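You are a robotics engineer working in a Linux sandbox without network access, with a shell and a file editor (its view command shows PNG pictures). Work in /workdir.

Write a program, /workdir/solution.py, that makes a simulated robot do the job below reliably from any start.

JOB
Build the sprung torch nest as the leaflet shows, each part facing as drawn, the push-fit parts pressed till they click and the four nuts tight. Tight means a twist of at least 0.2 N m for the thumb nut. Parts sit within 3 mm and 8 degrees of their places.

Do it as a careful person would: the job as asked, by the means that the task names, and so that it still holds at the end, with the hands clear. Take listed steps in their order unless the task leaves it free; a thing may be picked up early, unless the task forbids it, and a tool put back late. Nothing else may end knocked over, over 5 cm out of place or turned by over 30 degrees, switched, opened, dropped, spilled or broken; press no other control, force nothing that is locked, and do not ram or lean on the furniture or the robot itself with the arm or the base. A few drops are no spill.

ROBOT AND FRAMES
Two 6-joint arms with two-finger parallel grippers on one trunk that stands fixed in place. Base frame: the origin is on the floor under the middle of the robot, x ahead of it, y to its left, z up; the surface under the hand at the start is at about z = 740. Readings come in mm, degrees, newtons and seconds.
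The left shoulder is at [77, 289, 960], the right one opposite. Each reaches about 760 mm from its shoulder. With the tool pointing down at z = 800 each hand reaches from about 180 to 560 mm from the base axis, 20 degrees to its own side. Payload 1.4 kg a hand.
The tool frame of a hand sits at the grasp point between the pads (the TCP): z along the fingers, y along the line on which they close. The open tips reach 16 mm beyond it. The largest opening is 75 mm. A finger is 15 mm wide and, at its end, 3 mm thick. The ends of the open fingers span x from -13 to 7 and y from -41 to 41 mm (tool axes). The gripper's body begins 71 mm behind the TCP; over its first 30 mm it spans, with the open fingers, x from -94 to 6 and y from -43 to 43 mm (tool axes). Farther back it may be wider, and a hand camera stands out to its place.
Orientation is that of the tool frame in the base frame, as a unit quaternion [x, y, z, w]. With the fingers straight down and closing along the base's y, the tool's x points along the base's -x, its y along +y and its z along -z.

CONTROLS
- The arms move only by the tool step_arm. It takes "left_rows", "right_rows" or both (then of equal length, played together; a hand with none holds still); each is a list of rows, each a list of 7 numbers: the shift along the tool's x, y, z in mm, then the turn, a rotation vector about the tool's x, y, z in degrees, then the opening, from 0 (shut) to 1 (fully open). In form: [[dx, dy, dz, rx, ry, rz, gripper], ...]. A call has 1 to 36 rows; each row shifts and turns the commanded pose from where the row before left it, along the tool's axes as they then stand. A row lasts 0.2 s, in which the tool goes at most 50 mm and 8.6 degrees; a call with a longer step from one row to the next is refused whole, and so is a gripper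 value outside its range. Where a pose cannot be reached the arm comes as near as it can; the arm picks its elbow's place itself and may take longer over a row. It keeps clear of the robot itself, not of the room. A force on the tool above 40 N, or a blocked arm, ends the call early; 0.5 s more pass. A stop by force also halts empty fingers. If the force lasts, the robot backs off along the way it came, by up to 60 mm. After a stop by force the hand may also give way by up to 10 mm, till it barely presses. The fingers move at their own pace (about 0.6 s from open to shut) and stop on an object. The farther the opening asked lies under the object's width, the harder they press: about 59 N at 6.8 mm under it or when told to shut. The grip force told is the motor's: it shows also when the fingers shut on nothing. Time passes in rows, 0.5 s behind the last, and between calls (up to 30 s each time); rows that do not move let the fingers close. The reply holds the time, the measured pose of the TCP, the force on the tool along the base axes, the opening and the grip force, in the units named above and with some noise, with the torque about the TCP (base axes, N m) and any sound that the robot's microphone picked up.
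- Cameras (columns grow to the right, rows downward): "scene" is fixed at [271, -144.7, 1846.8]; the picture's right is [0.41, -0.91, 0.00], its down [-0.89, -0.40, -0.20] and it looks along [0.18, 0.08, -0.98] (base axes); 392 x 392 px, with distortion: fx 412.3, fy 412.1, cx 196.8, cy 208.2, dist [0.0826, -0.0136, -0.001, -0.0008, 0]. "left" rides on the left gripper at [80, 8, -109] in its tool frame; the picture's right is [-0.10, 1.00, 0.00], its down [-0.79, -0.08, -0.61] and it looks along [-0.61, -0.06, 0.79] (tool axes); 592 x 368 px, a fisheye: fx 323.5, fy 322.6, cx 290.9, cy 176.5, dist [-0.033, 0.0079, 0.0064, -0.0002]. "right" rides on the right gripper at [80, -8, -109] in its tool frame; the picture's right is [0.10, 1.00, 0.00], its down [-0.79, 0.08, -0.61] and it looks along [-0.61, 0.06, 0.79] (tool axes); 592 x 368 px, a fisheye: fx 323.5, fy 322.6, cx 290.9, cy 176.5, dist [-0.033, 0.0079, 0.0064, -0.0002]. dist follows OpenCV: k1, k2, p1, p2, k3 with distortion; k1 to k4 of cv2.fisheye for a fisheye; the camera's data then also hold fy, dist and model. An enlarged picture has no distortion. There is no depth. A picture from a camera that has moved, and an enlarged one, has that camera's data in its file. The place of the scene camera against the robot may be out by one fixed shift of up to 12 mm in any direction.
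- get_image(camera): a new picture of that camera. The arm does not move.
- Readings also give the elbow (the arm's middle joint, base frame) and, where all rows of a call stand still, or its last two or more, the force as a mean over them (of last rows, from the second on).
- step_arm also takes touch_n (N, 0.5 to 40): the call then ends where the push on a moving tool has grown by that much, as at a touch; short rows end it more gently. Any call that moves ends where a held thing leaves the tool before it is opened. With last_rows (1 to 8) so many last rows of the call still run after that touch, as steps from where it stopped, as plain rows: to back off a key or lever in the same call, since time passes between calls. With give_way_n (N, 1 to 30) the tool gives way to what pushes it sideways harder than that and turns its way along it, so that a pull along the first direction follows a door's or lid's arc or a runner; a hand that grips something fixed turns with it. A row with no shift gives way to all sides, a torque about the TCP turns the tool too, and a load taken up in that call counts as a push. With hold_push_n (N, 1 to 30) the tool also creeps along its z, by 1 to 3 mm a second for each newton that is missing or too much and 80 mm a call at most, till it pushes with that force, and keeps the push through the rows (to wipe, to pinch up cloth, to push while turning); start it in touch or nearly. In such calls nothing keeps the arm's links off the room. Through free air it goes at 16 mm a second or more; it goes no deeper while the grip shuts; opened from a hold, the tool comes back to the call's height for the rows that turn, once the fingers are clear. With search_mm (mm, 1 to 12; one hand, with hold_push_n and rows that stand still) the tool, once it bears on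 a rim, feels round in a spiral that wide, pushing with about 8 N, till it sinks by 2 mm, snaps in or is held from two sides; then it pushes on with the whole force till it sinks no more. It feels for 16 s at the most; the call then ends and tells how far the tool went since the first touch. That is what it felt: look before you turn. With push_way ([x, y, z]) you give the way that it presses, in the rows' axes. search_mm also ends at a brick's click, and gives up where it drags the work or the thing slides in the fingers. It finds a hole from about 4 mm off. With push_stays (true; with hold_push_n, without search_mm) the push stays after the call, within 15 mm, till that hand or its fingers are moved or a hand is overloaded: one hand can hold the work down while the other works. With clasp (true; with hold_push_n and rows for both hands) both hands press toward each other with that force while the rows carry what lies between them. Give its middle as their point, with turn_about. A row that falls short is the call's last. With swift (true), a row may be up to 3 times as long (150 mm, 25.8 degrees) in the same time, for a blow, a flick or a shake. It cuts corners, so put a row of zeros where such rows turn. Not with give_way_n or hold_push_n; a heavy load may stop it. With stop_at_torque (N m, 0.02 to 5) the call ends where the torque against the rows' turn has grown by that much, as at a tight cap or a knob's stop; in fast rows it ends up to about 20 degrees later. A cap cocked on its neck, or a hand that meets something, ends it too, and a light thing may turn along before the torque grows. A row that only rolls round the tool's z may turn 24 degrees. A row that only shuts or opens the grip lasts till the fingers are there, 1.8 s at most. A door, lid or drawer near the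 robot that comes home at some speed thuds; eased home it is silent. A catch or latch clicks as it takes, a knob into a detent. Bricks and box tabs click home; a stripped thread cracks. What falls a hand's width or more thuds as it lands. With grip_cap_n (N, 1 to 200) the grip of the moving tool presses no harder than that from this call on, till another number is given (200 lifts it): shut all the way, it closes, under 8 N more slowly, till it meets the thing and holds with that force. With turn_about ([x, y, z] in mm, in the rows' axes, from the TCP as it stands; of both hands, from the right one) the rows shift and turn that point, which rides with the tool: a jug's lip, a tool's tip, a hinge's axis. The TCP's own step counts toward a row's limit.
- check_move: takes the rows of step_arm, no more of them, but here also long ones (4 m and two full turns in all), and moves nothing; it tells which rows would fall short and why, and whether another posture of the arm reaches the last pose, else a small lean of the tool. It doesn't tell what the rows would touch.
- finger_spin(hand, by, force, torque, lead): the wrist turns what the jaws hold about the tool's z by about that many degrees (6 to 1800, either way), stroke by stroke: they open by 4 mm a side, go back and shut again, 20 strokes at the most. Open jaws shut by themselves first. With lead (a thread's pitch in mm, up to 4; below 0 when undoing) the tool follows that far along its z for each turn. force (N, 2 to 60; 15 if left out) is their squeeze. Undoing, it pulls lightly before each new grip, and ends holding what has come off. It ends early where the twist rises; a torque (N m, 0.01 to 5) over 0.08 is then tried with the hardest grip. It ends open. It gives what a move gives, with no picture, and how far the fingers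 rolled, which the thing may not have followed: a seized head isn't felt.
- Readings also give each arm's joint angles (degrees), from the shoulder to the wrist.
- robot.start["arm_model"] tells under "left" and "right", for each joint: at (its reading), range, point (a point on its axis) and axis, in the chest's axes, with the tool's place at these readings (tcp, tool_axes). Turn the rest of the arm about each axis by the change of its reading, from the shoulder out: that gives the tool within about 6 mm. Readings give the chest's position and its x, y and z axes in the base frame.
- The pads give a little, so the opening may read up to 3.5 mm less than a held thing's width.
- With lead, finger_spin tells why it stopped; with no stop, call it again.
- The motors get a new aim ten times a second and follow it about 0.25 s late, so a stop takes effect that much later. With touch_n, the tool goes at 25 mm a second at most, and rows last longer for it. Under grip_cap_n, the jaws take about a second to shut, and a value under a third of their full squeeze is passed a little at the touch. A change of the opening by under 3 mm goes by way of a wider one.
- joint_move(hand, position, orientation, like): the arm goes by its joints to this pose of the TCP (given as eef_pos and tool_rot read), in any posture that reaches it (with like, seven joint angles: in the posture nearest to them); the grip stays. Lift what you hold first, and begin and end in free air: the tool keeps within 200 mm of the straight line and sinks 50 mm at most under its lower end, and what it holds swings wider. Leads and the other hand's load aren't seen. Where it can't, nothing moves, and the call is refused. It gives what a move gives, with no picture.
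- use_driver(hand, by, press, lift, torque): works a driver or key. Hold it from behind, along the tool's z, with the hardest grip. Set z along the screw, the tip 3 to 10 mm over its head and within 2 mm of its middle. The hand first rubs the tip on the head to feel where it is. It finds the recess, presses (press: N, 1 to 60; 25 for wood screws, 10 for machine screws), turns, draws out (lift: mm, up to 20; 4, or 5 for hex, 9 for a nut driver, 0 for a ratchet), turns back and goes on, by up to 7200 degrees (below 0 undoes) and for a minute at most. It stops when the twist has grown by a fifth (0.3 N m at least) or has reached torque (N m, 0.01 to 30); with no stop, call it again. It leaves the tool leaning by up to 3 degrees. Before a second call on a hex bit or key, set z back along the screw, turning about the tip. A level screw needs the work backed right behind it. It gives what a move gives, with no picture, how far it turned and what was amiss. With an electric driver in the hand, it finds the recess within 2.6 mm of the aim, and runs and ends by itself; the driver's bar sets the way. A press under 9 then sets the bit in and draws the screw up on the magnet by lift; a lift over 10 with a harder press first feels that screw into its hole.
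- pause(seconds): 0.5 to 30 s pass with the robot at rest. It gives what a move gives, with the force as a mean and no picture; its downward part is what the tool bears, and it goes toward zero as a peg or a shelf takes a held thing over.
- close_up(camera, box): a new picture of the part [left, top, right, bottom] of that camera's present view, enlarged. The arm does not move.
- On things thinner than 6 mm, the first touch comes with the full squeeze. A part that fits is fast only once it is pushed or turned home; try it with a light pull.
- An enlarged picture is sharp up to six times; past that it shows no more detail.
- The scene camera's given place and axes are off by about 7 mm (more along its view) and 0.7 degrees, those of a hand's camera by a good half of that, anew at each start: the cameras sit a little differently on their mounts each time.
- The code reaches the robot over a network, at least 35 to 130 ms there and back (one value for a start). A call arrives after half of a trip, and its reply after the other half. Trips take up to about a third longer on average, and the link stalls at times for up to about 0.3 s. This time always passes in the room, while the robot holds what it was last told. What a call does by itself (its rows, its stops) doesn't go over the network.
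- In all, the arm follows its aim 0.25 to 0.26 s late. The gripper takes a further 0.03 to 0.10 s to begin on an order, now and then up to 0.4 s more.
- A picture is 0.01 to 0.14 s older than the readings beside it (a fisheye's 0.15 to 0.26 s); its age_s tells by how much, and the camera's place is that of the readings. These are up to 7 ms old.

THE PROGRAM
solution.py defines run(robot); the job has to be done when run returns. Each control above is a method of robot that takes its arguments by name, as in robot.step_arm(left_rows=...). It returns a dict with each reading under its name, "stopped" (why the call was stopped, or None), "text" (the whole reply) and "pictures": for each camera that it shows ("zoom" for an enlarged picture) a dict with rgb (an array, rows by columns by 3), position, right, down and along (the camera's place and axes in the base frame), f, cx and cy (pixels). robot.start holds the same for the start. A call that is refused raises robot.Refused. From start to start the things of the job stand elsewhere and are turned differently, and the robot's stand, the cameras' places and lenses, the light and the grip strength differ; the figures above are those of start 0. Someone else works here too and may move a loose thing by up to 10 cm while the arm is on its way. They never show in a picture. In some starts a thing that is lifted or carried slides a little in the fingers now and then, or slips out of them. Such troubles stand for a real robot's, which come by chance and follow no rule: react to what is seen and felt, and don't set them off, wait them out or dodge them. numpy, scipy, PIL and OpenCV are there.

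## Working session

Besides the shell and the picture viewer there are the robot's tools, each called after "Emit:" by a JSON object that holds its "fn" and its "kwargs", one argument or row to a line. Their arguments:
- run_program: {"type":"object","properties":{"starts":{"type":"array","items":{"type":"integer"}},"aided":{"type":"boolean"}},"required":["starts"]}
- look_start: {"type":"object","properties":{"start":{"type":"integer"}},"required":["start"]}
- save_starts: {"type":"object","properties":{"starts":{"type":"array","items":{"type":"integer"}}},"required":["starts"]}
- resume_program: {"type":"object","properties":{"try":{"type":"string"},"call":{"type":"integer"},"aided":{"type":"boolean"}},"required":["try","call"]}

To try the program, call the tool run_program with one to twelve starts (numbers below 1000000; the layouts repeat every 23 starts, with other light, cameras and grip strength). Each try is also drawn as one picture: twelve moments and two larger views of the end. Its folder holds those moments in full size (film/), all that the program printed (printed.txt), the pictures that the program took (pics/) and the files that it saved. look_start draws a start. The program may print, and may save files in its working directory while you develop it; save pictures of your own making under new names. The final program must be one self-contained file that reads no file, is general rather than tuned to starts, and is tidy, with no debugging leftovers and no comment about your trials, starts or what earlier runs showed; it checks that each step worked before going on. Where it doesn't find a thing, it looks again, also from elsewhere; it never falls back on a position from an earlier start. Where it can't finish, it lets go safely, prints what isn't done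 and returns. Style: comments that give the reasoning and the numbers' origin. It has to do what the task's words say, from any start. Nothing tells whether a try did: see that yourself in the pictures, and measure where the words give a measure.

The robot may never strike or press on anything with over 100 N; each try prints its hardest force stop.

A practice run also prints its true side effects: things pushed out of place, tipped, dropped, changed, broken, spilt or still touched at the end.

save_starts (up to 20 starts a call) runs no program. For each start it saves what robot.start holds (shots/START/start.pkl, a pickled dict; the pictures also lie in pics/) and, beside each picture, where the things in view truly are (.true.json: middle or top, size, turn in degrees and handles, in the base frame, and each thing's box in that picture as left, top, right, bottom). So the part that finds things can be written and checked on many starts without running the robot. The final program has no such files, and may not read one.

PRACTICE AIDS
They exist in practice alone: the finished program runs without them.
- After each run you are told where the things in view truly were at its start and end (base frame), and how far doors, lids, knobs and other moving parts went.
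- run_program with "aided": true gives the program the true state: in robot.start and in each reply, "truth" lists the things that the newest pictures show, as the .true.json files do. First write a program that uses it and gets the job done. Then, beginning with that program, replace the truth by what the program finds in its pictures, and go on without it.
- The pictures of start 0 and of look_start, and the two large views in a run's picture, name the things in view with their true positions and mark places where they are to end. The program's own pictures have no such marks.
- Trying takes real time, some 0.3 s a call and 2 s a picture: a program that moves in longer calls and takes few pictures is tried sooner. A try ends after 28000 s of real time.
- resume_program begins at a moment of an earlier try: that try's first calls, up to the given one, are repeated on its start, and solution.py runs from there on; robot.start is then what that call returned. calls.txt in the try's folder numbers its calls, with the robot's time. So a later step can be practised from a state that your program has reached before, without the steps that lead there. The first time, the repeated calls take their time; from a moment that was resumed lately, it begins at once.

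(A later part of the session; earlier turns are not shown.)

```bash
cd /workdir; cat src/50_arm.py
```

```text
# ---------------------------------------------------------------- driving a soft arm

class Trouble(Exception):
    """A step did not work out; the message says what was seen or felt."""


class Missing(Trouble):
    """A thing is not where it was seen."""


class Stopped(Trouble):
    """The robot ended a move early."""


def blend(A, B, s):
    """The pose at the share s of the straight way from A to B."""
    return pose(A[:3, 3] + s * (B[:3, 3] - A[:3, 3]), A[:3, :3] @ turn(s * unturn(inv(A) @ B)))


class Arm(Limb):
    """Each joint is a spring behind dry friction: it trails its command by a fixed angle in the
    way that it last moved, and bends under load. The commands make up for both."""
    DRAG = np.radians([0.25, 0.8, 0.5, 0.35, 0.3, 0.25])    # command less reading in slow free moves
    LEAST = np.radians([0.025, 0.03, 0.04, 0.06, 0.08, 0.15])   # turns that shift the tool by 0.25 mm
    JITTER = np.r_[[0.55] * 3, np.radians([0.1] * 3)]        # scatter of where a call ends
    STIFF = np.array([80e3, 80e3, 80e3, 10e3, 10e3, 10e3])  # N mm a radian, from pressing on the bench
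    FINE = [1, 3, 4]                                        # shoulder and wrist; the elbow moves in jerks of 4 mm
    FULL = 75.0                                             # the largest opening

    def __init__(self, robot, side, belief):
        super().__init__(side, robot.start, belief)
        self.robot, self.reply = robot, robot.start
        self.aim, self.way = self.q.copy(), np.zeros(6)
        self.trail = np.r_[np.zeros(6), self.DRAG]          # each joint's bias and drag, as learnt so far
        self.doubt = np.diag(np.r_[np.radians([0.15] * 6), 0.3 * self.DRAG] ** 2)
        self.opening = self.width = min(self.FULL, robot.start[side + "_gripper_width"])
        self.bend = np.zeros(6)                             # the part of the command that bears a load
        self.weight, self.burden = 0.0, np.zeros(3)         # of a heavy part, in N, and its place in the tool's frame
        self.clicked = False

    def sag(self, q):
        """How far the part in the hand bends each joint."""
        if not self.weight:
            return np.zeros(6)
        T, J = self.links.chain(q)
        return J.T @ np.r_[UP, np.cross(T[:3, :3] @ self.burden, UP)] * self.weight / self.STIFF

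    def take(self, reply):
        q = self.links.solve(self.read_pose(reply))
        self.belief.fade(self, norm(q - self.q))
        self.reply, self.q, self.width = reply, q, reply[self.side + "_gripper_width"]

    def listen(self, reply):
        """A push fit snaps as it goes home, and pops if it comes out again."""
        for line in reply["text"].splitlines():
            if line.startswith("heard:"):
                log('  ' + line)  #D
                self.clicked = ("snap" in line or "click" in line or self.clicked) and not line.endswith("pop")
        return reply

    def send(self, aims, openings, **options):
        """Plays joint commands, one a row; a step beyond a row's 50 mm or 8.6 degrees is split."""
        rows, ends = [], []
        A = self.links.chain(self.aim)[0]
        for aim, opening in zip(aims, openings):
            start, step = ends[-1] if ends else self.aim, six(inv(A) @ self.links.chain(aim)[0])
            parts = math.ceil(max(norm(step[:3]) / 46, math.degrees(norm(step[3:])) / 8, 1e-9))
            for k in range(1, parts + 1):
                ends.append(start + (aim - start) * k / parts)
                B = self.links.chain(ends[-1])[0]
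                step, A = six(inv(A) @ B), B
                rows.append([*step[:3].tolist(), *np.degrees(step[3:]).tolist(), min(1.0, float(opening) / self.FULL)])
        for i in range(0, len(rows), 36):
            reply = self.robot.step_arm(**{self.side + "_rows": rows[i:i + 36]}, **options)
            self.aim, self.opening = ends[i:i + 36][-1], rows[i:i + 36][-1][6] * self.FULL
            self.take(reply)
            self.listen(reply)
            if reply["stopped"]:
                self.aim, self.bend = self.q.copy(), np.zeros(6)
                raise Stopped(reply["stopped"])
            if "out of reach" in reply["text"]:
                # The command stays where the arm got to, which only the reading tells.
                self.aim, self.bend = self.q + self.trail[:6] + self.way * self.trail[6:], np.zeros(6)
                raise Trouble(f"the {self.side} arm fell short")

    def commands(self, path, force=(0, 0, 0), torque=(0, 0, 0), start=None):
        """Commands that lead the joints along a path, while the tool comes to exert a force and torque."""
        aims, last, aim = [], (self.q if start is None else start).copy(), self.aim - self.bend
        bend, before = self.links.chain(path[-1])[1].T @ np.r_[force, torque] / self.STIFF, self.bend - self.sag(last)
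        for k, q in enumerate(path, 1):
            goes = np.abs(q - last) > self.LEAST
            self.way = np.where(goes, np.sign(q - last), self.way)
            aim = np.where(goes, q + self.trail[:6] + self.way * self.trail[6:], aim)
            last = np.where(goes, q, last)
            aims.append(aim + self.sag(q) + before + (bend - before) * k / len(path))
        self.bend = bend + self.sag(path[-1])
        return aims

    def follow(self, path, opening=None, **load):
        """Moves through joint readings, one a row, while pressing on something."""
        aims = self.commands(path, **load)
        self.send(aims, [self.opening if opening is None else opening] * len(aims))

    def glide(self, path, opening=None):
        """The same in free air, where the joints' trailing is learnt anew. They are left in the middle
        of their friction, so that none of them lets go later."""
        before, aims = self.q, self.commands(path)
        aims += [aims[-1], aims[-1], path[-1] + self.trail[:6] + self.bend]
        self.send(aims, [self.opening if opening is None else opening] * len(aims))
        self.learn_trail(aims[-2] - self.bend, before, np.vstack([before, path])[-5:][0])
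        self.way = np.zeros(6)

    def learn_trail(self, aim, before, recent):
        """A Kalman step from the joints that were sliding when the move ended."""
        self.doubt[:6, :6] += np.diag((0.2 * self.DRAG) ** 2) * min(1, 0.1 + norm(self.q - before))
        slid = (self.q - recent) * self.way > 3 * self.LEAST
        H = np.c_[np.eye(6), np.diag(self.way)][slid]
        spread = np.linalg.pinv(self.links.chain(self.q)[1])[slid] * self.JITTER
        noise = spread @ spread.T + np.diag((0.15 * self.DRAG[slid]) ** 2)
        gain = self.doubt @ H.T @ np.linalg.inv(H @ self.doubt @ H.T + noise)
        self.trail += gain @ ((aim - self.q)[slid] - H @ self.trail)
        self.doubt -= gain @ H @ self.doubt

    def trim(self, goal, P):
        """A small, exact move toward goal, as far as it goes without the elbow. The place of the point P and
        the turn about the vertical count most: a lean of 1 degree weighs as much as 0.7 mm."""
        T, use = self.tool(), [0, 1, 3, 4, 5]
        J = np.vstack([self.rates(P), self.links.chain(self.q)[1][3:]])[:, use]
        weights = np.array([1, 1, 0.6, 40, 40, 90])
        q = self.q.copy()
        q[use] += np.linalg.lstsq(J * weights[:, None], weights * np.r_[apply(goal @ inv(T), P) - P, unturn(goal @ inv(T))], rcond=None)[0]
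        self.glide(np.array([q]))

    def creep(self, turns, forces):
        """Turns only the fine joints, from where they stand, while pressing down with these forces.
        A joint that has been still for three rows rests in the middle of its friction."""
        steps = np.zeros((len(turns), 6))
        steps[:, self.FINE] = turns
        moves = np.sign(np.diff(steps, axis=0, prepend=0))
        for k in (1, 2):
            moves[1:] = np.where(moves[1:] == 0, moves[:-1], moves[1:])
        bends = self.sag(self.q) - np.outer(forces, self.links.chain(self.q)[1][2] / self.STIFF)
        self.way, self.bend = moves[-1], bends[-1]
        self.send(self.q + steps + self.trail[:6] + moves * self.trail[6:] + bends, [self.opening] * len(steps))

    def peck(self, P, mouth, sway, force):
        """Sets the point P down just short of mouth, wipes it outward with about 1 N and a sway to
        both sides, so that it drops in where it passes the mouth, and presses it on with force."""
        rates, out = self.rates(P)[:, self.FINE], unit((P - self.links.foot) * [1, 1, 0])
        down = np.array([-1 / rates[2, 0], 0, 0])           # a millimetre of the shoulder's arc
        land = np.linalg.solve(rates, mouth - 1.5 * out - P)
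        clear = min(land[0] / down[0], P[2] - mouth[2])
        lift = max(5, 4 - clear) if clear < 2.5 else 0
        aimed, borne = land * [0, 1, 1] - lift * down, land + 4 * down
        turns = [*np.linspace(0 * down, -lift * down, 4)[[1, 2, 3, 3] if lift else []]]
        turns += [*np.linspace(-lift * down, aimed, 3)[[1, 2, 2]], *np.linspace(aimed, borne, 3 + int((borne - aimed)[0] / down[0] / 2.2))[1:]]
        k = np.arange(1, 29)[:, None]
        wipe = out * 3 * np.minimum(k / 20, 1) + np.cross(UP, out) * sway * np.sin(k * math.pi / 4) - UP * np.maximum(k / 28, (k - 18) / 2.5)
        turns += [*(borne + np.linalg.solve(rates, wipe.T).T)]
        self.creep(turns, force * np.clip(np.arange(-len(turns), 0) / 7 + 1.2, 0, 1))

    def press(self, P, force):
        """Presses the point P down, a little along the fingers, which spares the soft wrist.
        False, with nothing done, if a joint would bend by over 8 degrees: at 10 the robot calls it blocked."""
        way = unit(0.6 * self.tool()[:3, 2] - UP)
        arm = P - self.tool()[:3, 3]
        if np.abs(self.rates(P).T @ way * force / self.STIFF).max() > math.radians(8):
            return False
        self.follow([self.q] * 4, force=force * way, torque=np.cross(arm, force * way))
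        return True

    def rates(self, P):
        """How a point of the room that rides with the tool moves with each joint, mm a radian."""
        J = self.links.chain(self.q)[1]
        return J[:3] + np.cross(J[3:].T, P - self.tool()[:3, 3]).T

    def line(self, goal, pace, start=None):
        """Joints along the straight way of the tool to goal, pace mm a row."""
        start = self.tool() if start is None else start
        step = six(inv(start) @ goal)
        n = math.ceil(max(norm(step[:3]), 300 * norm(step[3:]), 1e-9) / pace)
        return self.joints(np.array([blend(start, goal, k / n) for k in range(1, n + 1)]))

    def miss(self, goal):
        """How far the tool is from goal, with half a finger's length of leverage on its turn."""
        step = six(inv(self.tool()) @ goal)
        return norm(step[:3]) + 30 * norm(step[3:])

    def set_opening(self, opening):
        self.send([self.aim], [opening])

    def grasp(self, width, name):
        """Shuts the fingers on something so wide; the pads give by about 1.5 mm."""
        self.set_opening(0)
        log('  width', self.width, width)  #D
        if abs(self.width + 1.5 - width) > 3.5:
            raise Missing(f"the fingers closed on {self.width:.0f} mm, not on the {name}")

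    def ease(self):
        """Takes the load off the joints where they stand, so that the hand won't jump when it lets go."""
        self.bend, self.way = self.sag(self.q), np.zeros(6)
        self.send([self.q + self.trail[:6] + self.bend], [self.opening])
```

```bash
cd /workdir; cat src/60_world.py
```

```text
# ---------------------------------------------------------------- the bench, and plans to move things on it

class Thing:
    """A part. Its pose T is in the room's frame while it is loose, and in the base's once it is fitted."""

    def __init__(self, kind, T, fitted=False):
        self.kind, self.T, self.fitted = kind, T, fitted
        self.looked_at = False          # till then its place is rough and its facing unknown
        self.retaken = self.tight = False
        self.put_by = 0                 # how often it was moved out of the way

    def free(self):
        """Whether any heading will do for a grasp, as far as is known."""
        return not (self.kind.faced and self.looked_at)


class Leg:
    """One carry: the arm, its pose in the part's frame, the part's width and the opening to approach it with, the turn
    that the closing fingers give the part, and its pose at the end, in the base's frame if this is the last."""

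    def __init__(self, arm, grasp, width, play, skew, end, last):
        self.arm, self.grasp, self.width, self.skew, self.end, self.last = arm, grasp, width, skew, end, last
        self.opening = min(arm.FULL, width + 2 * play)

    def above(self, thing, up, back):
        """The tool's pose so far above the grasp, and so far back toward the camera's side."""
        T = thing.T @ pose(yaw=self.skew) @ self.grasp
        return shifted(T, up * UP + back * unit(T[:3, 0] * [1, 1, 0]))


def parking(side):
    """High beside the shoulder, where a resting hand is out of the other's way."""
    return pose((300, 270 if side == "left" else -270, 990), attitude(0, 8))


def excess(x, scale):
    return (np.maximum(x, 0) / scale) ** 2


class Bench:
    PLAY_OPEN, PLAY_RELEASE = 6.0, 3.5      # mm between a pad and the part, before a grasp and after it
    PLAY_TURN = 8.0                         # the same while the open hand swings back round a nut
    SPOTS = np.array([(x, y, TABLE) for x in range(300, 580, 25) for y in range(-350, 351, 25)], float)
    HOVER = 22.0                            # mm above a grasp from where the part is looked at

    def __init__(self, arms, belief):
        self.arms, self.belief = arms, belief
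        self.things, self.strangers = [], []
        self.fence = None
        self.sorted_out = False         # whether the loose things are known to be in nobody's way

    def where(self, thing):
        return self.belief.base() @ thing.T if thing.fitted else thing.T

    def loose(self, kind):
        return [t for t in self.things if t.kind is kind and not t.fitted]

    def seated(self, kind, seat):
        return next((t for t in self.things if t.kind is kind and t.fitted and norm(t.T[:2, 3] - seat[:2, 3]) < 9), None)

    def nest(self):
        """The base's shape, with the plate once the four bushes have centred that."""
        return NEST if sum(t.kind is BUSH and t.fitted for t in self.things) == 4 else BASE

    def standing(self, skip=None):
        """Shape and pose of everything on the bench."""
        nest = self.nest()
        return [(nest, self.belief.base())] + [(t.kind.shape, self.where(t)) for t in self.things + self.strangers
                                               if t is not skip and not (t.kind is PLATE and nest is NEST)]

    def fence_in(self):
        """Walls and other people's things lie outside the outline of the kit and the shoulders."""
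        P = [arm.links.foot[:2] for arm in self.arms]
        for shape, T in [(BASE, self.belief.base())] + [(t.kind.shape, self.where(t)) for t in self.things]:
            P += list(apply(T, np.vstack(shape.skins)[::5])[:, :2])
        self.fence = ConvexHull(np.array(P)).equations.astype(np.float32)

    def beyond(self, P):
        return (P[..., :2] @ self.fence[:, :2].T + self.fence[:, 2]).max(-1)

    def gaps(self, P, skip=None, far=30.0):
        """Each point's distance from the bench and from what stands on it, up to far. Things count as
        solid down to the bench, so the way straight up from a free place is free too."""
        flat = P.reshape(-1, 3)
        gap = np.minimum(flat[:, 2] - TABLE, far)
        for shape, T in self.standing(skip):
            prisms = np.array(shape.prisms)
            extent = (np.hypot(np.abs(prisms[:, 0]) + prisms[:, 2], np.abs(prisms[:, 1]) + prisms[:, 3]) + prisms[:, 4]).max() + far
            near = np.flatnonzero(flat[:, 2] < T[2, 3] + prisms[:, 5].max() + far)
            near = near[(np.abs(flat[near, :2] - T[:2, 3]) < extent).all(1)]
            X, Y, Z = apply(inv(T), flat[near]).T
            for x, y, hx, hy, r, top in prisms:
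                aside = np.hypot(np.maximum(np.abs(X - x) - hx, 0), np.maximum(np.abs(Y - y) - hy, 0)) - r
                gap[near] = np.minimum(gap[near], np.hypot(np.maximum(aside, 0), np.maximum(Z - top, 0)))
        return gap.reshape(P.shape[:-1])

    def strain(self, arm, poses):
        """A cost for each tool pose from the arm's posture alone; infinite where it can't be taken."""
        q = arm.joints(poses)
        room, angles = Links.room(q), np.degrees(q)
        # A straight elbow places poorly, and the calibration holds best with the wrist near its middle.
        cost = 1.5 * excess(12 - room, 12) + 3 * excess(50 - angles[..., 2], 40)
        cost += excess(np.abs(angles[..., 4]), 70) + excess(np.abs(angles[..., 5]), 150)
        other = parking("right" if arm.side == "left" else "left")[:2, 3]
        for point in ((0, 0, 0, 1), (80, 0, -109, 1), (-44, 0, -240, 1)):      # TCP, camera, wrist
            p = poses @ np.array(point)
            room = np.minimum(room, np.minimum(p[..., 0] - 185, np.linalg.norm(p[..., :2] - other, axis=-1) - 170))
        return np.where(room > 0, cost, np.inf)

    def crowding(self, arm, poses, opening, skip):
        """A cost for each of a list of tool poses from how near the hand comes to things."""
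        points = hand_points(opening, arm.side)
        P = points @ poses[:, :3, :3].transpose(0, 2, 1).astype(np.float32) + poses[:, None, :3, 3].astype(np.float32)
        # The fingertips are placed to a millimetre or two, the rest of the hand is known less well.
        need = np.minimum(10, 0.06 * np.linalg.norm(points - PINCH, axis=1))
        gaps = self.gaps(P, skip, 18)
        spare = (gaps - need).min(1)
        cost = 2 * excess(7 - spare, 7) + 4 * excess(-spare, 2) + excess(self.beyond(P[:, ::7]).max(1) - 15, 12)
        return np.where((gaps - 0.3 * need).min(1) > 0, cost, np.inf)

    def options(self, kind, T, rise, wanted=True, play=None, skip=None):
        """The cost of every wanted grasp [arm, tilt, heading] of a part at T, from which the hand also has
        to rise by so much. With play, the hand's room among the things counts too."""
        poses = T @ kind.grasps
        high = poses.copy()
        high[..., 2, 3] += rise
        cost = np.array([np.maximum(self.strain(arm, poses), self.strain(arm, high)) for arm in self.arms])
        cost = np.where(wanted, cost + (excess(TILTS - 25, 30) + excess(10 - TILTS, 20))[:, None] + FETCH, np.inf)
        widths = np.where(np.isnan(kind.widths), np.nanmin(kind.widths), kind.widths)
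        for (arm, own), width in itertools.product(zip(self.arms, cost), np.unique(widths) if play else ()):
            pick = np.isfinite(own) & (widths == width)
            if pick.any():
                own[pick] += self.crowding(arm, poses[pick], min(arm.FULL, width + 2 * play), skip)
        return cost

    def ways_to_take(self, thing):
        """The cost of every grasp of a loose thing, with the play between pads and part and the skew that it goes with.
        Where the arm can't square up to a far box, the closing fingers turn the box to suit them."""
        kind, best = thing.kind, None
        for skew in (0,) if kind is TUBE else (0, 5) if thing.free() else (0, 6, -6, 12, -12, 18, -18, 24, -24, 30, -30, 35, -35):
            play = self.PLAY_OPEN + kind.radius * math.sin(math.radians(abs(skew))) * (kind in (SWITCH, SENSOR)) / 2
            take = self.options(kind, thing.T @ pose(yaw=skew), self.HOVER, np.isfinite(kind.widths) | thing.free(), play, thing)
            if kind in (PLATE, SENSOR) and not thing.free():    # their lengthwise grasps are the less sure
                take += 3 * (HEADINGS % 180 == 0)
            if best is None or take.min() < best[0].min() - 1:
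                best = take, play, skew
            if best[0].min() < 8:
                break
        return best

    def hardship(self, thing):
        return self.ways_to_take(thing)[0].min()

    def plan(self, thing, seat):
        """The next carry that brings a loose thing to its seat: straight there if one grasp suits both ends well,
        else to a free spot where it can be taken anew, turned or by the other arm. With no seat, it is put by for later."""
        kind, free, (take, play, skew) = thing.kind, thing.free(), self.ways_to_take(thing)
        if seat is None:
            cost, choice = self.stage(thing, take)
        else:
            give = self.options(kind, self.belief.base() @ seat, kind.depth + 15, (np.isfinite(kind.widths) | free) & ~FETCH, self.PLAY_RELEASE, thing)
            give += excess(TILTS - 30, 6)[:, None]      # a flat hand sees the seat edge on and misjudges how far it is
            direct = take + (give.min(2, keepdims=True) if free else give)
            a, t, h = np.unravel_index(direct.argmin(), direct.shape)
            twist = HEADINGS[give[a, t].argmin()] - HEADINGS[h] if free else 0
            cost, choice = direct.min(), (a, t, h, seat @ pose(yaw=twist), True)
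            detour = 3.0                # a second grasp costs time and is one more chance of a slip
            if cost > take.min() + give.min() + detour:
                staged, first = self.stage(thing, take, give)
                if staged + detour < cost:
                    cost, choice = staged, first
        if not np.isfinite(cost):
            raise Trouble(f"no hand can bring the {kind.name} to its place")
        a, t, h, end, last = choice
        return Leg(self.arms[a], kind.grasps[t, h], kind.widths[h] if np.isfinite(kind.widths[h]) else np.nanmax(kind.widths), play, skew, end, last)

    def stage(self, thing, take, give=None):
        """The best carry to a free spot, with the cost of this carry and of the next. A part that is put by
        has to be in reach beside the finished nest, and leaves the middle of the bench free."""
        kind, free, put_by = thing.kind, thing.free(), give is None
        give = np.where(np.isfinite(kind.widths) & ~FETCH, 0, np.inf) + np.zeros(take.shape) if put_by else give
        ends = [c.min(2, keepdims=True) + 0 * HEADINGS if free else c for c in (take, give)]

        def both_legs(there):
            return (ends[0] + there).min() + (ends[1] + there).min()

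        spots = []
        for p, room in zip(self.SPOTS, self.elbow_room(self.SPOTS, thing)):
            if room > min(kind.radius, 50) + 12 and np.isfinite(take.min()):
                there = self.options(kind, pose(p), self.HOVER)
                cramped = excess(kind.radius + 60 + put_by * kind.height / 2 - room, 40) + norm(p - thing.T[:3, 3]) / 1000
                cramped += put_by * (excess(200 - abs(p[1]), 140) + excess(230 - norm(p - self.belief.base()[:3, 3]), 30))
                spots += [(both_legs(np.roll(there, -k, 2)) + cramped, cramped, p, k) for k in range(1 if free else len(HEADINGS))]
        best, tried = (np.inf, None), 0
        for rough, cramped, p, k in sorted(spots, key=lambda s: s[0]):
            if rough >= best[0] or tried >= (25 if best[1] else 150):
                break
            T = pose(p, yaw=HEADINGS[k])
            if self.elbow_room(apply(T, kind.shape.edges[::12, :3]), thing).min() < 12:
                continue
            tried += 1
            there = self.options(kind, T, self.HOVER, np.isfinite(ends).any(0), self.PLAY_OPEN, thing)
            if both_legs(there) + cramped < best[0]:
                a, t, h = np.unravel_index((ends[0] + there).argmin(), there.shape)
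                first = take[a, t].argmin() if free else h
                best = both_legs(there) + cramped, (a, t, first, T @ pose(yaw=HEADINGS[h] - HEADINGS[first]), False)
        return best

    def holding(self, things):
        """The same bench with these things on it instead."""
        other = copy.copy(self)
        other.things = things
        return other

    def in_the_way(self):
        """A loose thing that had better be put by now, or None: the nest would wall it in
        before its turn comes, or it stands where the hand must go to take another."""
        loose = [t for t in self.things if not t.fitted]
        for thing in [] if self.sorted_out else loose:
            step = LEAFLET.index(thing.kind)
            built = [Thing(kind, seat, True) for kind in LEAFLET[:step + (len(thing.kind.seats) > 1)] for seat in kind.seats]
            # The survey's places may be 10 mm off, so the part is taken to stand that much nearer to the nest.
            nearer = Thing(thing.kind, shifted(thing.T, 10 * unit((self.belief.base() - thing.T)[:3, 3])))
            later = self.holding(built + [t for t in loose if t is not thing and LEAFLET.index(t.kind) >= step]).hardship(nearer)
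            if later > 3:
                ways = [(self.hardship(thing), thing)]
                for other in loose:
                    if other.kind is not PLATE and 0 < norm((other.T - thing.T)[:3, 3]) < 220 and ways[0][0] > 6:
                        ways.append((2 + max(self.hardship(other), self.holding([t for t in self.things if t is not other]).hardship(thing)), other))
                cost, mover = min(ways, key=lambda way: way[0])
                log('  way', thing.kind.name, thing.T[:2, 3], round(later, 1), round(ways[0][0], 1), mover.kind.name, round(cost, 1))  #D
                if cost + 2 < later and mover.put_by < 2:
                    mover.put_by += 1
                    return mover
        self.sorted_out = True
        return None

    def easiest(self, kind, seat):
        """The loose part of a kind that is best fetched for this seat, 100 mm of way counting as one point.
        One that is stuck on the seat comes first."""
        def cost(thing):
            way = norm((thing.T - self.belief.base() @ seat)[:2, 3])
            return -1 if way < 15 else min(self.hardship(thing), 99) + way / 100
        if not self.loose(kind):
            raise Missing(f"no {kind.name} is to be seen")
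        return min(self.loose(kind), key=cost)

    def refuge(self, arm, thing, grip):
        """A free spot where the arm can set down the thing that it holds so."""
        ends = np.array([pose(p, yaw=yaw) for p in self.SPOTS[self.elbow_room(self.SPOTS, thing) > thing.kind.radius + 12] for yaw in HEADINGS])
        if len(ends):
            tools = ends @ inv(grip)
            cost = self.strain(arm, tools) + np.linalg.norm(tools[:, :3, 3] - arm.tool()[:3, 3], axis=1) / 300
            good = np.argsort(cost)[:150]
            cost = cost[good] + self.crowding(arm, tools[good], arm.width + 2 * self.PLAY_OPEN, thing)
            if np.isfinite(cost.min()):
                return ends[good[cost.argmin()]]
        raise Trouble(f"there is no room to put down the {thing.kind.name}")

    def plan_strokes(self, nut):
        """The arm, the tilt and the headings, running clockwise, of the best stroke to turn a nut with."""
        top = self.where(nut)
        cost = np.maximum(*(self.options(NUT, shifted(top, -UP * down), 25, ~FETCH, self.PLAY_TURN, nut) for down in (0, 10)))
        best = (np.inf, None)
        for n in range(4, 16):
            windows = np.array([np.roll(cost, -k, 2) for k in range(n)])
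            # Short strokes mean many new grips.
            score = windows.mean(0) + 0.3 * windows.max(0) + 50 / (n - 1)
            if score.min() < best[0]:
                a, t, h = np.unravel_index(score.argmin(), score.shape)
                best = score.min(), (self.arms[a], TILTS[t], HEADINGS[h] + np.linspace(10 * (n - 1), 0, 1 + math.ceil(10 * (n - 1) / 7.5)))
        if best[1] is None:
            raise Trouble("no hand has room to turn the thumb nut")
        return best[1]

    def viewpoints(self, P):
        """Arms and tool poses, best first, that look at a point from above with the fingers well short of it."""
        turns = np.array([pose(R=attitude(h, t)) for h in HEADINGS for t in TILTS[:8]])
        found = []
        for arm, distance in itertools.product(self.arms, (240, 290, 350)):
            poses, mount = turns.copy(), arm.mount()
            poses[:, :3, 3] = P - turns[:, :3, :3] @ (mount[:3, 3] + distance * mount[:3, 2])
            cost = self.strain(arm, poses) + distance / 60 + 2 * excess(turns[:, 2, 2] + 0.97, 0.1)
            good = np.argsort(cost)[:12]
            cost = cost[good] + self.crowding(arm, poses[good], arm.FULL, None)
            found += [(c, arm, T) for c, T in zip(cost, poses[good]) if np.isfinite(c)]
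        views = []
        for _, arm, T in sorted(found, key=lambda view: view[0]):
            if all(norm(T[:3, 3] - other[:3, 3]) > 70 for _, other in views):
                views.append((arm, T))
        return views

    def elbow_room(self, P, skip):
        """How far each point lies, seen from above, from the other things and inside the fence."""
        room = -self.beyond(P) + 15
        for shape, T in self.standing(skip):
            X, Y, _ = apply(inv(T), P).T
            for x, y, hx, hy, r, _ in shape.prisms:
                room = np.minimum(room, np.hypot(np.maximum(np.abs(X - x) - hx, 0), np.maximum(np.abs(Y - y) - hy, 0)) - r)
        return room

    def route(self, arm, goal, opening, held=None, grip=None):
        """Joints, one set a row, that take the hand up, across at the lowest clear height and down to goal."""
        points = hand_points(opening, arm.side)
        if held:
            r, steps = held.kind.radius, np.linspace(-1, 1, 3 + int(held.kind.radius / 5))
            disc = [(r * x, r * y, z) for x in steps for y in steps for z in (0, held.kind.height) if math.hypot(x, y) <= 1]
            points = np.vstack([points, apply(grip, disc)])
        start, last = arm.tool(), arm.joints(goal[None])[0]
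        if Links.room(last) < -2:
            raise Trouble(f"a pose is out of the {arm.side} arm's reach")
        for z in np.arange(min(start[2, 3], goal[2, 3]), TABLE + 330, 15):
            tops = [shifted(T, UP * max(0, z - T[2, 3])) for T in (start, goal)]
            a, b = np.clip(arm.joints(np.array(tops)), Links.LOW, Links.HIGH)
            way = max(norm(tops[1][:3, 3] - tops[0][:3, 3]), 330 * np.abs(b - a).max())
            poses = np.array([arm.tool(q) for q in np.linspace(a, b, 2 + int(way / 12))])
            # The arm cuts corners and sags on the way: it needs up to 20 mm more room between the ends.
            ends = np.minimum(np.arange(len(poses)), np.arange(len(poses))[::-1])
            if self.fence is None or (self.gaps(np.array([apply(T, points) for T in poses]), held).min(1) >= np.minimum(20, 4 + 5 * ends)).all():
                break
        up = np.clip(arm.line(tops[0], 18), Links.LOW - 0.05, Links.HIGH + 0.05) if tops[0][2, 3] > start[2, 3] + 1 else np.zeros((0, 6))
        down = np.clip(arm.line(goal, 18, tops[1]), Links.LOW - 0.05, Links.HIGH + 0.05) if tops[1][2, 3] > goal[2, 3] + 1 else last[None]
        s = np.linspace(0, 1, 3 + int(way / (18 if arm.weight else 32)))[1:, None]
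        return np.vstack([up, a + (b - a) * (s + s * s * (3 - 2 * s)) / 2, down])
```

```bash
cd /workdir; cat src/70_see.py
```

```text
# ---------------------------------------------------------------- finding things

def likeness(hues, hue):
    """How well colours match a part's, 0 to 1. A colour is given against the bench's as the
    logarithms of red over green, of blue over green, and of green."""
    red, blue, bright = np.moveaxis(hues, -1, 0)
    if hue is None:                     # white: 0.06 redder than the mint bench, and no darker
        return np.clip((red - 0.02) / 0.025, 0, 1) * np.clip((bright + 0.25) / 0.2, 0, 1) * (red < 0.2) * (blue > -0.08)
    off = np.abs(wrap(np.degrees(np.arctan2(blue, red)) - hue))
    band = 7 if -90 < hue < -60 else 14         # brass and yellow lie only 10 degrees apart
    return np.clip((np.hypot(red, blue) - 0.12) / 0.15, 0, 1) * np.clip(2 - 2 * off / band, 0, 1)


def bareness(hues):
    return np.clip((0.05 - hues[..., 0]) / 0.02, 0, 1) * (np.hypot(hues[..., 0], hues[..., 1]) < 0.1)


def log_colours(view):
    L = np.log(view.rgb + 8)
    return np.dstack([L[..., 0] - L[..., 1], L[..., 2] - L[..., 1], L[..., 1]])


class Shot:
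    """A hand camera's whole picture, with the posture in which it was taken."""

    def __init__(self, arm, pic):
        self.arm, self.q, self.view = arm, arm.q.copy(), View(pic)
        self.fingers = gripper_shape(arm.width), inv(arm.mount())
        self.hidden = self.view.silhouette(*self.fingers, 5)

    def camera(self, x=None):
        return self.arm.tool(self.q, x) @ self.arm.mount(x)

    def read(self, P, image):
        """An image's values where these points of the room show, and which of them do show."""
        Y = apply(inv(self.camera()), P)
        u = self.view.pixel(Y)
        shown = self.view.inside(u) & (Y[..., 2] > 20) & (View.sample(self.hidden.astype(np.uint8), u) == 0)
        return View.sample(image, u), shown

    def shows(self, shape, T):
        """The share of a thing's edges that lie in the picture and not behind the hand."""
        return self.read(apply(T, shape.edges[::20, :3]), self.view.rgb)[1].mean()

    def hues(self):
        """Colours against the bench's, which fills most of the space in front of the robot.
        Brightness is taken against the bench nearby, as lamps and shadows vary it."""
        hues = log_colours(self.view)
        values, shown = self.read(plane(300, 700, -300, 300, 12, 0), hues)
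        hues -= np.median(values[shown], 0)
        bare = ((np.hypot(hues[..., 0], hues[..., 1]) < 0.05) & (hues[..., 2] > -0.5)).astype(np.float32)
        hues[..., 2] -= cv2.GaussianBlur(hues[..., 2] * bare, (0, 0), 15) / (cv2.GaussianBlur(bare, (0, 0), 15) + 0.01)
        return hues

    def search(self, shape, T, span, cover=(), scales=(1,), best=2):
        """The best fit of a large thing that may be far from T."""
        fits, cover = [], [self.fingers] + [(s, inv(self.camera()) @ W) for s, W in cover]
        for scale in scales:
            start = inv(self.camera()) @ T
            start[:3, 3] *= scale
            fits += [refine([self.view], shape, S, [30, 30, 30, 6, 6, 6], cover, 8) for S in slide(self.view, shape, start, span, cover, best)]
        return max(fits, key=lambda f: f.share)


def plane(x0, x1, y0, y1, step, height):
    X, Y = np.meshgrid(np.arange(x0, x1, step), np.arange(y0, y1, step), indexing="ij")
    return np.stack([X, Y, np.full(X.shape, TABLE + height)], -1)


class Map:
    """The bench from above as a set of pictures shows it, as far as the arms reach."""
    CELL = 4.0
    AREA = (200, 840, -540, 440, CELL)

    def __init__(self, shots):
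        self.shots, self.grid = shots, plane(*self.AREA, 0)
        self.hues, self.layers = [s.hues() for s in shots], {}

    def hide(self, shape, T):
        """What lies behind a large thing is unknown, not absent."""
        for shot in self.shots:
            shot.hidden |= shot.view.silhouette(shape, inv(shot.camera()) @ T, 2)
        self.layers = {}

    def layer(self, height, measure):
        """The mean of a measure of colour over the pictures that show each cell; near ones count more."""
        if height not in self.layers:
            P = self.grid + UP * height
            reads = [s.read(P, hues) for s, hues in zip(self.shots, self.hues)]
            self.layers[height] = [(values, shown * 300 ** 2 / ((P - s.camera()[:3, 3]) ** 2).sum(-1))
                                   for s, (values, shown) in zip(self.shots, reads)]
        seen = self.layers[height]
        return (sum(measure(values) * w for values, w in seen) / (sum(w for _, w in seen) + 0.15)).astype(np.float32)

    def mean_over(self, layer, inside):
        """The layer's mean over the region inside(x, y) round each cell."""
        k = np.arange(-38, 39) * self.CELL
        region = inside(*np.meshgrid(k, k, indexing="ij")).astype(np.float32)
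        return cv2.filter2D(layer, -1, region / region.sum(), borderType=cv2.BORDER_CONSTANT)

    @staticmethod
    def peaks(score, apart, most):
        tops = np.argwhere(score >= cv2.dilate(score, np.ones((apart, apart))))
        return sorted(map(tuple, tops), key=lambda k: -score[k])[:most]

    def slabs(self, most):
        """Likely poses of the base and the plate: dark oblongs with bright bench round them."""
        dark = self.layer(8, lambda hues: np.clip(-(hues[..., 2] + 0.35) / 0.15, -1, 1))
        yaws, scores = np.arange(0, 180, 6), []
        for yaw in np.radians(yaws):
            def out(x, y):
                return np.maximum(np.abs(x * math.cos(yaw) + y * math.sin(yaw)) - 105, np.abs(y * math.cos(yaw) - x * math.sin(yaw)) - 50)
            scores.append(self.mean_over(dark, lambda x, y: out(x, y) < 0) - self.mean_over(dark, lambda x, y: np.abs(out(x, y) - 24) < 12))
        scores = np.array(scores)
        return [pose(self.grid[k], yaw=yaws[scores[(slice(None), *k)].argmax()]) for k in self.peaks(scores.max(0), 19, most)]

    def candidates(self, kind):
        """Likely places of a small part, best first: its colour stands there at all its heights,
        has bare bench round it and has the part's outline."""
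        r = min(kind.radius, np.nanmin(kind.widths) / 2 + 2)
        inner = r - 7 if kind is RING else 0
        heights = {TUBE: (12, 22, 55, 95), BUSH: (12,), SWITCH: (6, 12)}.get(kind, [z for z in (6, 12, 22) if z < kind.height])
        layers = [self.layer(z, lambda hues: likeness(hues, kind.hue)) for z in heights]
        score = np.min([self.mean_over(m, lambda x, y: (np.hypot(x, y) >= inner) & (np.hypot(x, y) <= r)) for m in layers], 0)
        alike, bare, known = (self.mean_over(m, lambda x, y: np.abs(np.hypot(x, y) - kind.radius - 16) < 8)
                              for m in (layers[0], self.layer(6, bareness), self.layer(6, lambda hues: 1)))
        score = (score - alike * (1.5 if kind is BUSH else 0.5)) * np.clip((bare / (known + 0.01) - 0.2) / 0.35, 0, 1)
        # Caps and washers of another kit have the springs' colours, but match their outline by 0.64 at most.
        least = {RED: 0.68, BLUE: 0.68, RING: 0.6, TUBE: 0.38, BUSH: 0.48}.get(kind, 0.3)
        found = [(self.overlap(kind, pose(self.grid[k])), k) for k in self.peaks(score, 1 + 2 * int(kind.radius / 3), len(kind.seats) + 4)
                 if score[k] > (0.45 if kind.hue is None else 0.18)]
        log(kind.name, [(round(float(m), 2), round(float(score[k]), 2), self.grid[k][:2]) for m, k in found])  #D
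        return [pose(self.grid[k]) for match, k in sorted(found, key=lambda c: -c[0] ** 2 * score[c[1]]) if match > least]

    def overlap(self, kind, T):
        """How well a part's outline matches in the best three pictures that show it: the intersection
        over the union with its colour or, for the tube, which is as white as the walls, its edges."""
        scores = []
        for shot, hues in zip(self.shots, self.hues):
            S = inv(shot.camera()) @ T
            mask = shot.view.silhouette(kind.shape, S)
            if mask.sum() < 60 or (mask & shot.hidden).sum() > 0.25 * mask.sum():
                continue
            if kind is TUBE:
                near = slide(shot.view, kind.shape, S, 8, [shot.fingers])[0]
                fit = refine([shot.view], kind.shape, near, [8, 8, 2, 1, 1, 0.1], [shot.fingers], 4, S)
                scores.append(fit.share * shot.shows(kind.shape, T))
                continue
            x, y, w, h = cv2.boundingRect(mask.astype(np.uint8))
            window = np.s_[max(0, y - 7):y + h + 7, max(0, x - 7):x + w + 7]
            colour = ((likeness(hues[window], kind.hue) > 0.4) & ~shot.hidden[window]).astype(np.float32)
            common = cv2.matchTemplate(colour, mask[y:y + h, x:x + w].astype(np.float32), cv2.TM_CCORR).max()
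            scores.append(common / (mask.sum() + colour.sum() - common))
        return float(np.mean(sorted(scores)[-3:])) if scores else 0.3


class Eyes:
    # Viewpoints for the left hand (place, heading, tilt), mirrored for the right. They stay 190 mm over
    # the bench and no farther out than the shoulders, as nothing is known yet of walls or tall things.
    TOUR = [((300, 240, 950), 0, 3), ((480, 240, 965), 0, 15), ((430, 170, 930), -45, 25), ((490, 60, 965), -15, 22), ((330, 50, 950), -15, 8)]
    DETOUR = [((275, 110, 930), -15, -8), ((400, 130, 930), 45, 8), ((510, 150, 930), 25, 20), ((515, 240, 930), -15, 14),
              ((420, 270, 935), -30, 0), ((330, 250, 930), -70, 0)]

    def __init__(self, robot, arms, bench, go):
        self.robot, self.arms, self.bench, self.belief, self.go = robot, arms, bench, bench.belief, go
        self.lens = {arm: View(robot.start["pictures"][arm.side]) for arm in arms}

    def shot(self, arm):
        return Shot(arm, arm.listen(self.robot.get_image(camera=arm.side))["pictures"][arm.side])

    def zoom(self, arm, P, margin):
        """An enlarged picture of these points of the room; 100 pixels give the most detail there is."""
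        lens = self.lens[arm]
        u = lens.pixel(apply(inv(arm.camera()), P))
        side = int(np.clip(np.ptp(u, axis=0).max() + 2 * margin, 100, lens.size[1]))
        left, top = np.clip((u.min(0) + u.max(0) - side) / 2, 0, lens.size - side).astype(int).tolist()
        return View(arm.listen(self.robot.close_up(camera=arm.side, box=[left, top, left + side, top + side]))["pictures"]["zoom"])

    def cover(self, arm, skip=None, held=None, grip=None):
        """What may stand in front of a thing, in the camera's frame."""
        C = inv(arm.camera())
        others = [(shape, C @ T) for shape, T in self.bench.standing(held) if shape is not skip[0] or norm(T - skip[1]) > 1e-6]
        others = [(shape, T) for shape, T in others if norm(T[:3, 3]) < norm((C @ skip[1])[:3, 3]) + 130]
        return others + [(gripper_shape(arm.width), inv(arm.mount()))] + ([(held.kind.shape, inv(arm.mount()) @ grip)] if held else [])

    def tour(self, views):
        shots = []
        for arm, side in zip(self.arms, (1, -1)):
            for (x, y, z), heading, tilt in views:
                self.go(arm, pose((x, side * y, z), attitude(side * heading, tilt)), arm.FULL)
                shots.append(self.shot(arm))
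        return shots

    def survey(self):
        """Calibrates both arms and finds the kit."""
        for arm in self.arms:
            view, fingers, T = self.lens[arm], gripper_shape(arm.width), inv(arm.mount())
            fits = [refine([view], fingers, S, [5, 5, 5, 0.3, 0.3, 0.3], (), 8, T) for S in slide(view, fingers, T, 35, (), 4)]
            self.belief.learn(lambda x: inv(arm.mount(x)), max(fits, key=lambda f: f.share))
        shots = self.tour(self.TOUR)
        if not self.calibrate(shots):
            shots += self.tour(self.DETOUR)
            if not self.calibrate(shots):
                raise Trouble("the nest base is not to be seen")
        self.find_front(shots)
        if not self.take_stock(shots):
            self.take_stock(shots + self.tour(self.DETOUR))

    def survey_again(self):
        """Finds the nest and the loose parts anew, after something was not where it had been."""
        shots = self.tour(self.TOUR)
        if not self.find_nest(shots):
            raise Trouble("the nest is not to be seen")
        self.bench.things[:] = [t for t in self.bench.things if t.fitted]
        if not self.take_stock(shots):
            self.take_stock(shots + self.tour(self.DETOUR))

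    def find_nest(self, shots):
        """Looks for the nest where it was, then up to 110 mm round about. False if it isn't there."""
        shape, W = self.bench.nest(), self.belief.base()
        shots = sorted(shots, key=lambda s: -s.shows(shape, W))[:2]
        for moves in [(0, 0, 0)], itertools.product((-75, 0, 75), (-75, 0, 75), (-15, 0, 15)):
            fits = []
            for x, y, yaw in moves:
                B = W @ pose((x, y, 0), yaw=yaw)
                cover = [(t.kind.shape, B @ t.T) for t in self.bench.things if t.fitted and not (t.kind is PLATE and shape is NEST)]
                fits += [(shot, shot.search(shape, B, 45, cover, best=1)) for shot in shots]
            shot, fit = max(fits, key=lambda f: f[1].share * f[0].shows(shape, f[0].camera() @ f[1].T))
            log('nest', round(fit.share, 2), mmdeg(inv(W) @ shot.camera() @ fit.T))  #D
            if fit.share > 0.55:
                self.belief.put_base(shot.camera() @ fit.T, (5, 5, 0.03))
                return True
        return False

    def learn_base(self, shot, fit, gate=40.0):
        return self.belief.learn(lambda x: inv(shot.camera(x)) @ self.belief.base(x), fit, gate)

    def calibrate(self, shots):
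        """The base is a known shape on a level bench: each picture of it tells how that arm errs."""
        starts = []
        for arm in self.arms:
            own = [s for s in shots if s.arm is arm]
            tries = [(s, s.search(BASE, T, 40, scales=(0.93, 1, 1.07), best=1)) for T in Map(own).slabs(2)
                     for s in sorted(own, key=lambda s: -s.shows(BASE, T))[:2]]
            starts.append(max(tries, key=lambda t: t[1].share * t[0].shows(BASE, t[0].camera() @ t[1].T)))
        log('first fits', [f.share for _, f in starts])  #D
        if min(fit.share for _, fit in starts) < 0.6:           # the plate matches the base's edges by 0.45
            return False
        self.belief.put_base(starts[0][0].camera() @ starts[0][1].T, Belief.LOOSE)
        for first, fit in starts:
            if abs(wrap(yaw_of(first.camera() @ fit.T) - yaw_of(self.belief.base()))) > 90:
                fit = first.search(BASE, first.camera() @ fit.T @ pose(yaw=180), 4, best=1)
            self.learn_base(first, fit)
            for shot in sorted((s for s in shots if s.arm is first.arm and s is not first), key=lambda s: -s.shows(BASE, self.belief.base())):
                self.belief.fade(shot.arm, math.inf)
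                if shot.shows(BASE, self.belief.base()) > 0.6:
                    fit = shot.search(BASE, self.belief.base(), 25)
                    if fit.share > 0.55:
                        self.learn_base(shot, fit)
                    log('  base', shot.arm.side, round(fit.share, 2), round(self.belief.surprise))  #D
            self.belief.fade(first.arm, math.inf)
        return True

    def find_front(self, shots):
        """The front is the long side with the white label in its middle."""
        scores = []
        for B in (self.belief.base(), self.belief.base() @ pose(yaw=180)):
            ratios = []
            for shot in shots:
                eye = apply(inv(B), shot.camera()[:3, 3]) - [0, -52, 8]
                values, shown = shot.read(apply(B, [(x, -52, z) for x in np.linspace(-80, 80, 41) for z in (5, 8, 11)]), shot.view.tint[..., 0].copy())
                if -eye[1] > 0.25 * norm(eye) and shown.mean() > 0.9:
                    values = values.reshape(41, 3).max(1)
                    ratios.append(np.median(values[15:26]) / np.median(np.r_[values[:8], values[-8:]]))
            scores.append(max(ratios) if ratios else 1.4)       # a side not seen may well be the one
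        log('front', scores)  #D
        if scores[1] > scores[0]:
            self.belief.x[50] += math.pi

    def find_plate(self, chart):
        fits = []
        for T in chart.slabs(3):
            if norm(T[:3, 3] - self.belief.base()[:3, 3]) > 80:
                for shot in sorted(chart.shots, key=lambda s: -s.shows(PLATE.shape, T) / norm(s.camera()[:3, 3] - T[:3, 3]) ** 0.5)[:2]:
                    fits += [(shot, shot.search(PLATE.shape, T @ pose(yaw=a), 12, best=1)) for a in (0, 180)]
        shot, fit = max(fits, key=lambda f: f[1].share, default=(None, Fit(None)))
        if fit.share < 0.45:
            return []
        W = shot.camera() @ fit.T
        return [pose((*W[:2, 3], TABLE), yaw=yaw_of(W) + (0 if big_boss_side(shot.view, fit.T) > 0 else 180))]

    def take_stock(self, shots):
        """Enters the parts that these pictures show and that aren't known yet. True if none is missing."""
        chart, things = Map(shots), self.bench.things
        for shape, T in self.bench.standing():
            chart.hide(shape, T)
        for kind in (PLATE, TUBE, RING, SENSOR, SWITCH, BUFFER, RED, BLUE, NUT, BUSH):      # large ones hide small ones
            missing = len(kind.seats) - sum(t.kind is kind for t in things)
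            for T in [] if not missing else self.find_plate(chart) if kind is PLATE else chart.candidates(kind):
                if missing and self.bench.gaps(T[None, :3, 3] + UP * 12)[0] > 8:
                    things.append(Thing(kind, T))
                    things[-1].looked_at = kind is PLATE
                    missing -= 1
                    if kind.radius > 19:
                        chart.hide(kind.shape, T)
        self.bench.fence_in()
        self.bench.sorted_out = False
        log('stock', [(t.kind.name, t.T[:2, 3]) for t in things])  #D
        return len(things) == sum(len(kind.seats) for kind in LEAFLET)

    def locate(self, arm, thing):
        """Measures a loose thing that the hand hovers over. False if it isn't where it should be."""
        kind, C = thing.kind, arm.camera()
        prior, cover = inv(C) @ thing.T, self.cover(arm, (kind.shape, thing.T))
        rough = 1 if not thing.looked_at else 0.5
        if kind is PLATE:
            view = self.shot(arm).view
        else:
            view = self.zoom(arm, apply(thing.T, np.vstack(kind.shape.skins)), 36 * rough)
        span = 32 * rough * view.focal[0] / View.BARE
        starts = []
        for yaw in range(0, 360, 15) if kind in (SWITCH, SENSOR) and not thing.looked_at else (0,):
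            for scale in (0.95, 1, 1.05) if kind.round and not thing.looked_at else (1,):
                T = prior @ pose(yaw=yaw)
                T[:3, 3] *= scale
                starts += [(S, score, T) for S, score in slide(view, kind.shape, T, span, cover[-1:], 1, True, 18)]
        slack = [15, 15, 3, 1, 1, 10 if kind in (SWITCH, SENSOR, PLATE) else 0.1]
        fits = [refine([view], kind.shape, S, slack, cover, 4, pose(prior[:3, 3], T[:3, :3])) for S, _, T in sorted(starts, key=lambda s: -s[1])[:8]]
        fit = max(fits, key=lambda f: f.share)
        if kind in (SWITCH, SENSOR):    # their cases look alike from both ends; the roller or the connector decides
            fit = max(fit, refine([view], kind.shape, fit.T @ pose(yaw=180), slack, cover, 2), key=lambda f: f.share)
        W = C @ fit.T
        log('locate', kind.name, np.array([f.share for f in fits]), W[:3, 3] - thing.T[:3, 3], 'z', round(W[2, 3] - TABLE, 1), 'yaw', round(yaw_of(W)), 'lean', round(lean_of(W), 1))  #D
        show('locate', view, [(kind.shape, fit.T, cover)], dict(kind=kind.name, C=C, prior=prior, T=fit.T, width=arm.width, mount=arm.mount()))  #D
        if fit.share < 0.4:
            return False
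        thing.T = pose(W[:3, 3], yaw=yaw_of(W) if kind in (SWITCH, SENSOR, PLATE) else yaw_of(thing.T))
        thing.looked_at = True
        return True

    def inspect(self, thing):
        """Measures a loose thing from high above, where the tube's slot shows whichever way it faces. False if it isn't found."""
        kind, votes, edges = thing.kind, np.zeros(360), thing.kind.shape.edges[:, :3]
        for arm, T in self.bench.viewpoints(thing.T[:3, 3] + UP * 0.55 * kind.height)[:4]:
            self.go(arm, T, arm.FULL)
            thing.looked_at = False
            if not self.locate(arm, thing):
                continue
            if kind is not TUBE:
                return True
            view, prior = self.zoom(arm, apply(thing.T, edges[edges[:, 2] > 100]), 10), inv(arm.camera()) @ thing.T
            fits = [refine([view], kind.shape, S, [5, 5, 5, 1, 1, 0.1], (), 1.5) for S in [prior] + slide(view, kind.shape, prior, 24, (), 2)]
            votes += np.roll(notches(view, max(fits, key=lambda f: f.share).T), round(yaw_of(thing.T)))
            best = votes.argmax()
            rival = np.roll(votes, -best)[12:-12].max()
            log('slot', best, round(votes[best], 1), round(rival, 1))  #D
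            if votes[best] > 4 + 2.5 * rival:
                thing.T = pose(thing.T[:3, 3], yaw=best)
                return True
        return False

    def in_hand(self, arm, thing, grip, views=None, touching=False):
        """Where the held thing sits in the tool's frame; it may have slid between the pads."""
        kind, M = thing.kind, inv(arm.mount())
        views = views or [self.shot(arm).view if kind is PLATE else self.zoom(arm, apply(arm.tool() @ grip, np.vstack(kind.shape.skins)), 12)]
        cover, prior = [(gripper_shape(arm.width), M)], M @ grip
        if kind is PLATE:
            fit = find_near(views[-1], kind.shape, prior, [10, 10, 10, 4, 4, 4], cover)
        else:
            starts, zoom = [prior], views[0].focal[0] / View.BARE
            for scale in (0.97, 1, 1.03):
                starts += slide(views[0], kind.shape, pose(scale * prior[:3, 3], prior[:3, :3]), 9 * zoom, cover, 2, steps=14)
            # The part stood upright when it was grasped, which tells its turn better than a grazing view does.
            fits = [refine(views, kind.shape, S, [3, 3, 3, 0.5, 0.5, 0.5], cover, 2, prior) for S in starts]
            fit = max(fits, key=lambda f: f.share - 0.012 * norm((f.T - prior)[:3, 3]))
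            # A socket's edges spoil the measure of distance, so the old one stands unless the part has slid.
            if touching and norm(np.cross(unit(prior[:3, 3]), fit.T[:3, 3])) < 1.2:
                fit.T[:3, 3] *= norm(prior[:3, 3]) / norm(fit.T[:3, 3])
        log('in hand', kind.name, round(fit.share, 2), mmdeg(inv(grip) @ inv(M) @ fit.T))  #D
        show('hand', views[0], [(kind.shape, fit.T, cover)], dict(kind=kind.name, C=arm.camera(), prior=M @ grip, T=fit.T, width=arm.width, mount=arm.mount()))  #D
        return inv(M) @ fit.T if fit.share > 0.35 else None

    def sight(self, arm, spot, held=None, grip=None, touching=False):
        """Measures the nest from where the hand is, with a close look at these points of it.
        Gives the pictures and the held thing's pose in the tool's frame."""
        shot, W, shape = self.shot(arm), self.belief.base(), self.bench.nest()
        P = apply(W, spot)
        if held and held.kind is not PLATE:
            skin = np.vstack(held.kind.shape.skins)
            P = np.vstack([P, apply(arm.tool() @ grip, skin[skin[:, 2] < 40])])
        views = [self.zoom(arm, P, 12), shot.view]
        if held:
            grip = self.in_hand(arm, held, grip, views if held.kind.radius > 19 else views[:1], touching)
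            if grip is None:
                raise Missing(f"the {held.kind.name} is not as it was between the fingers")
        cover, prior = self.cover(arm, (shape, W), held, grip), inv(arm.camera()) @ W
        fit = find_near(shot.view, shape, prior, [6, 6, 4, 1.5, 1.5, 1.5], cover)
        fit = refine(views, shape, fit.T, [6, 6, 4, 1.5, 1.5, 1.5], cover, 1.2, prior)
        log('sight', round(fit.share, 2), mmdeg(inv(prior) @ fit.T))  #D
        show('sight', views[1], [(shape, fit.T, cover)], dict(T=fit.T)); show('sightz', views[0], [(shape, fit.T, cover)])  #D
        # Dark edges on dark leave a true match as low as 0.35; a false one that good lies farther off.
        if fit.share < 0.3 + 0.01 * norm((fit.T - prior)[:3, 3]):
            raise Missing("the nest is not where it was")
        self.belief.loosen(0.3, 0.1)
        self.learn_base(shot, fit, math.inf)
        log('  surprise', round(self.belief.surprise), mmdeg(inv(inv(arm.camera()) @ self.belief.base()) @ fit.T))  #D
        return views, grip

    def examine(self, arm, thing):
        """How far a fitted part is from where it should be, as a pose in its own frame; None if it isn't there."""
        kind = thing.kind
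        views, _ = self.sight(arm, apply(thing.T, np.vstack(kind.shape.skins)))
        views = views if kind.radius > 19 else views[:1]
        prior, cover = inv(arm.camera()) @ self.bench.where(thing), self.cover(arm, (kind.shape, self.bench.where(thing)))
        slack = [1.5, 1.5, 3, 1, 1, 1] if kind is PLATE else [0.4, 0.4, 4, 1, 1, 0.1 if kind.round else 2]
        fit = max((refine(views, kind.shape, prior @ pose(UP * z), slack, cover, 2.5, prior) for z in (0, -2, 2, 4, 6.5)), key=lambda f: f.share)
        log('examine', kind.name, round(fit.share, 2), mmdeg(inv(prior) @ fit.T))  #D
        show('examine', views[0], [(kind.shape, fit.T, cover)], dict(kind=kind.name, C=arm.camera(), prior=prior, T=fit.T, width=arm.width, mount=arm.mount()))  #D
        return inv(prior) @ fit.T if fit.share > 0.4 else None


def big_boss_side(view, T):
    """Positive if the plate's wider boss is at +x of its pose T: only it is bright 19.5 mm from its middle."""
    a = np.linspace(0, 2 * math.pi, 24, endpoint=False)
    ring = np.c_[19.5 * np.cos(a), 19.5 * np.sin(a), np.full(24, 16.5)]
    right, left = (View.sample(view.tint, view.pixel(apply(T, ring + [x, 0, 0])))[:, 0] for x in (52, -52))
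    return np.percentile(right, 30) - np.percentile(left, 30)


def notches(view, T):
    """For each whole degree of the tube's turn from its pose T, how well the rim shows the slot there:
    the rim's even colour breaks off and comes back 35 degrees on."""
    a = np.radians(np.arange(360))
    rim = np.mean([View.sample(view.tint, view.pixel(apply(T, np.c_[r * np.sin(a), -r * np.cos(a), np.full(360, TUBE_TOP)])))
                   for r in (18.8, 19.3, 19.8)], 0)
    step = np.linalg.norm(np.roll(rim, -2, 0) - np.roll(rim, 2, 0), axis=1)
    return np.sqrt(np.roll(step, 17) * np.roll(step, -17))
```

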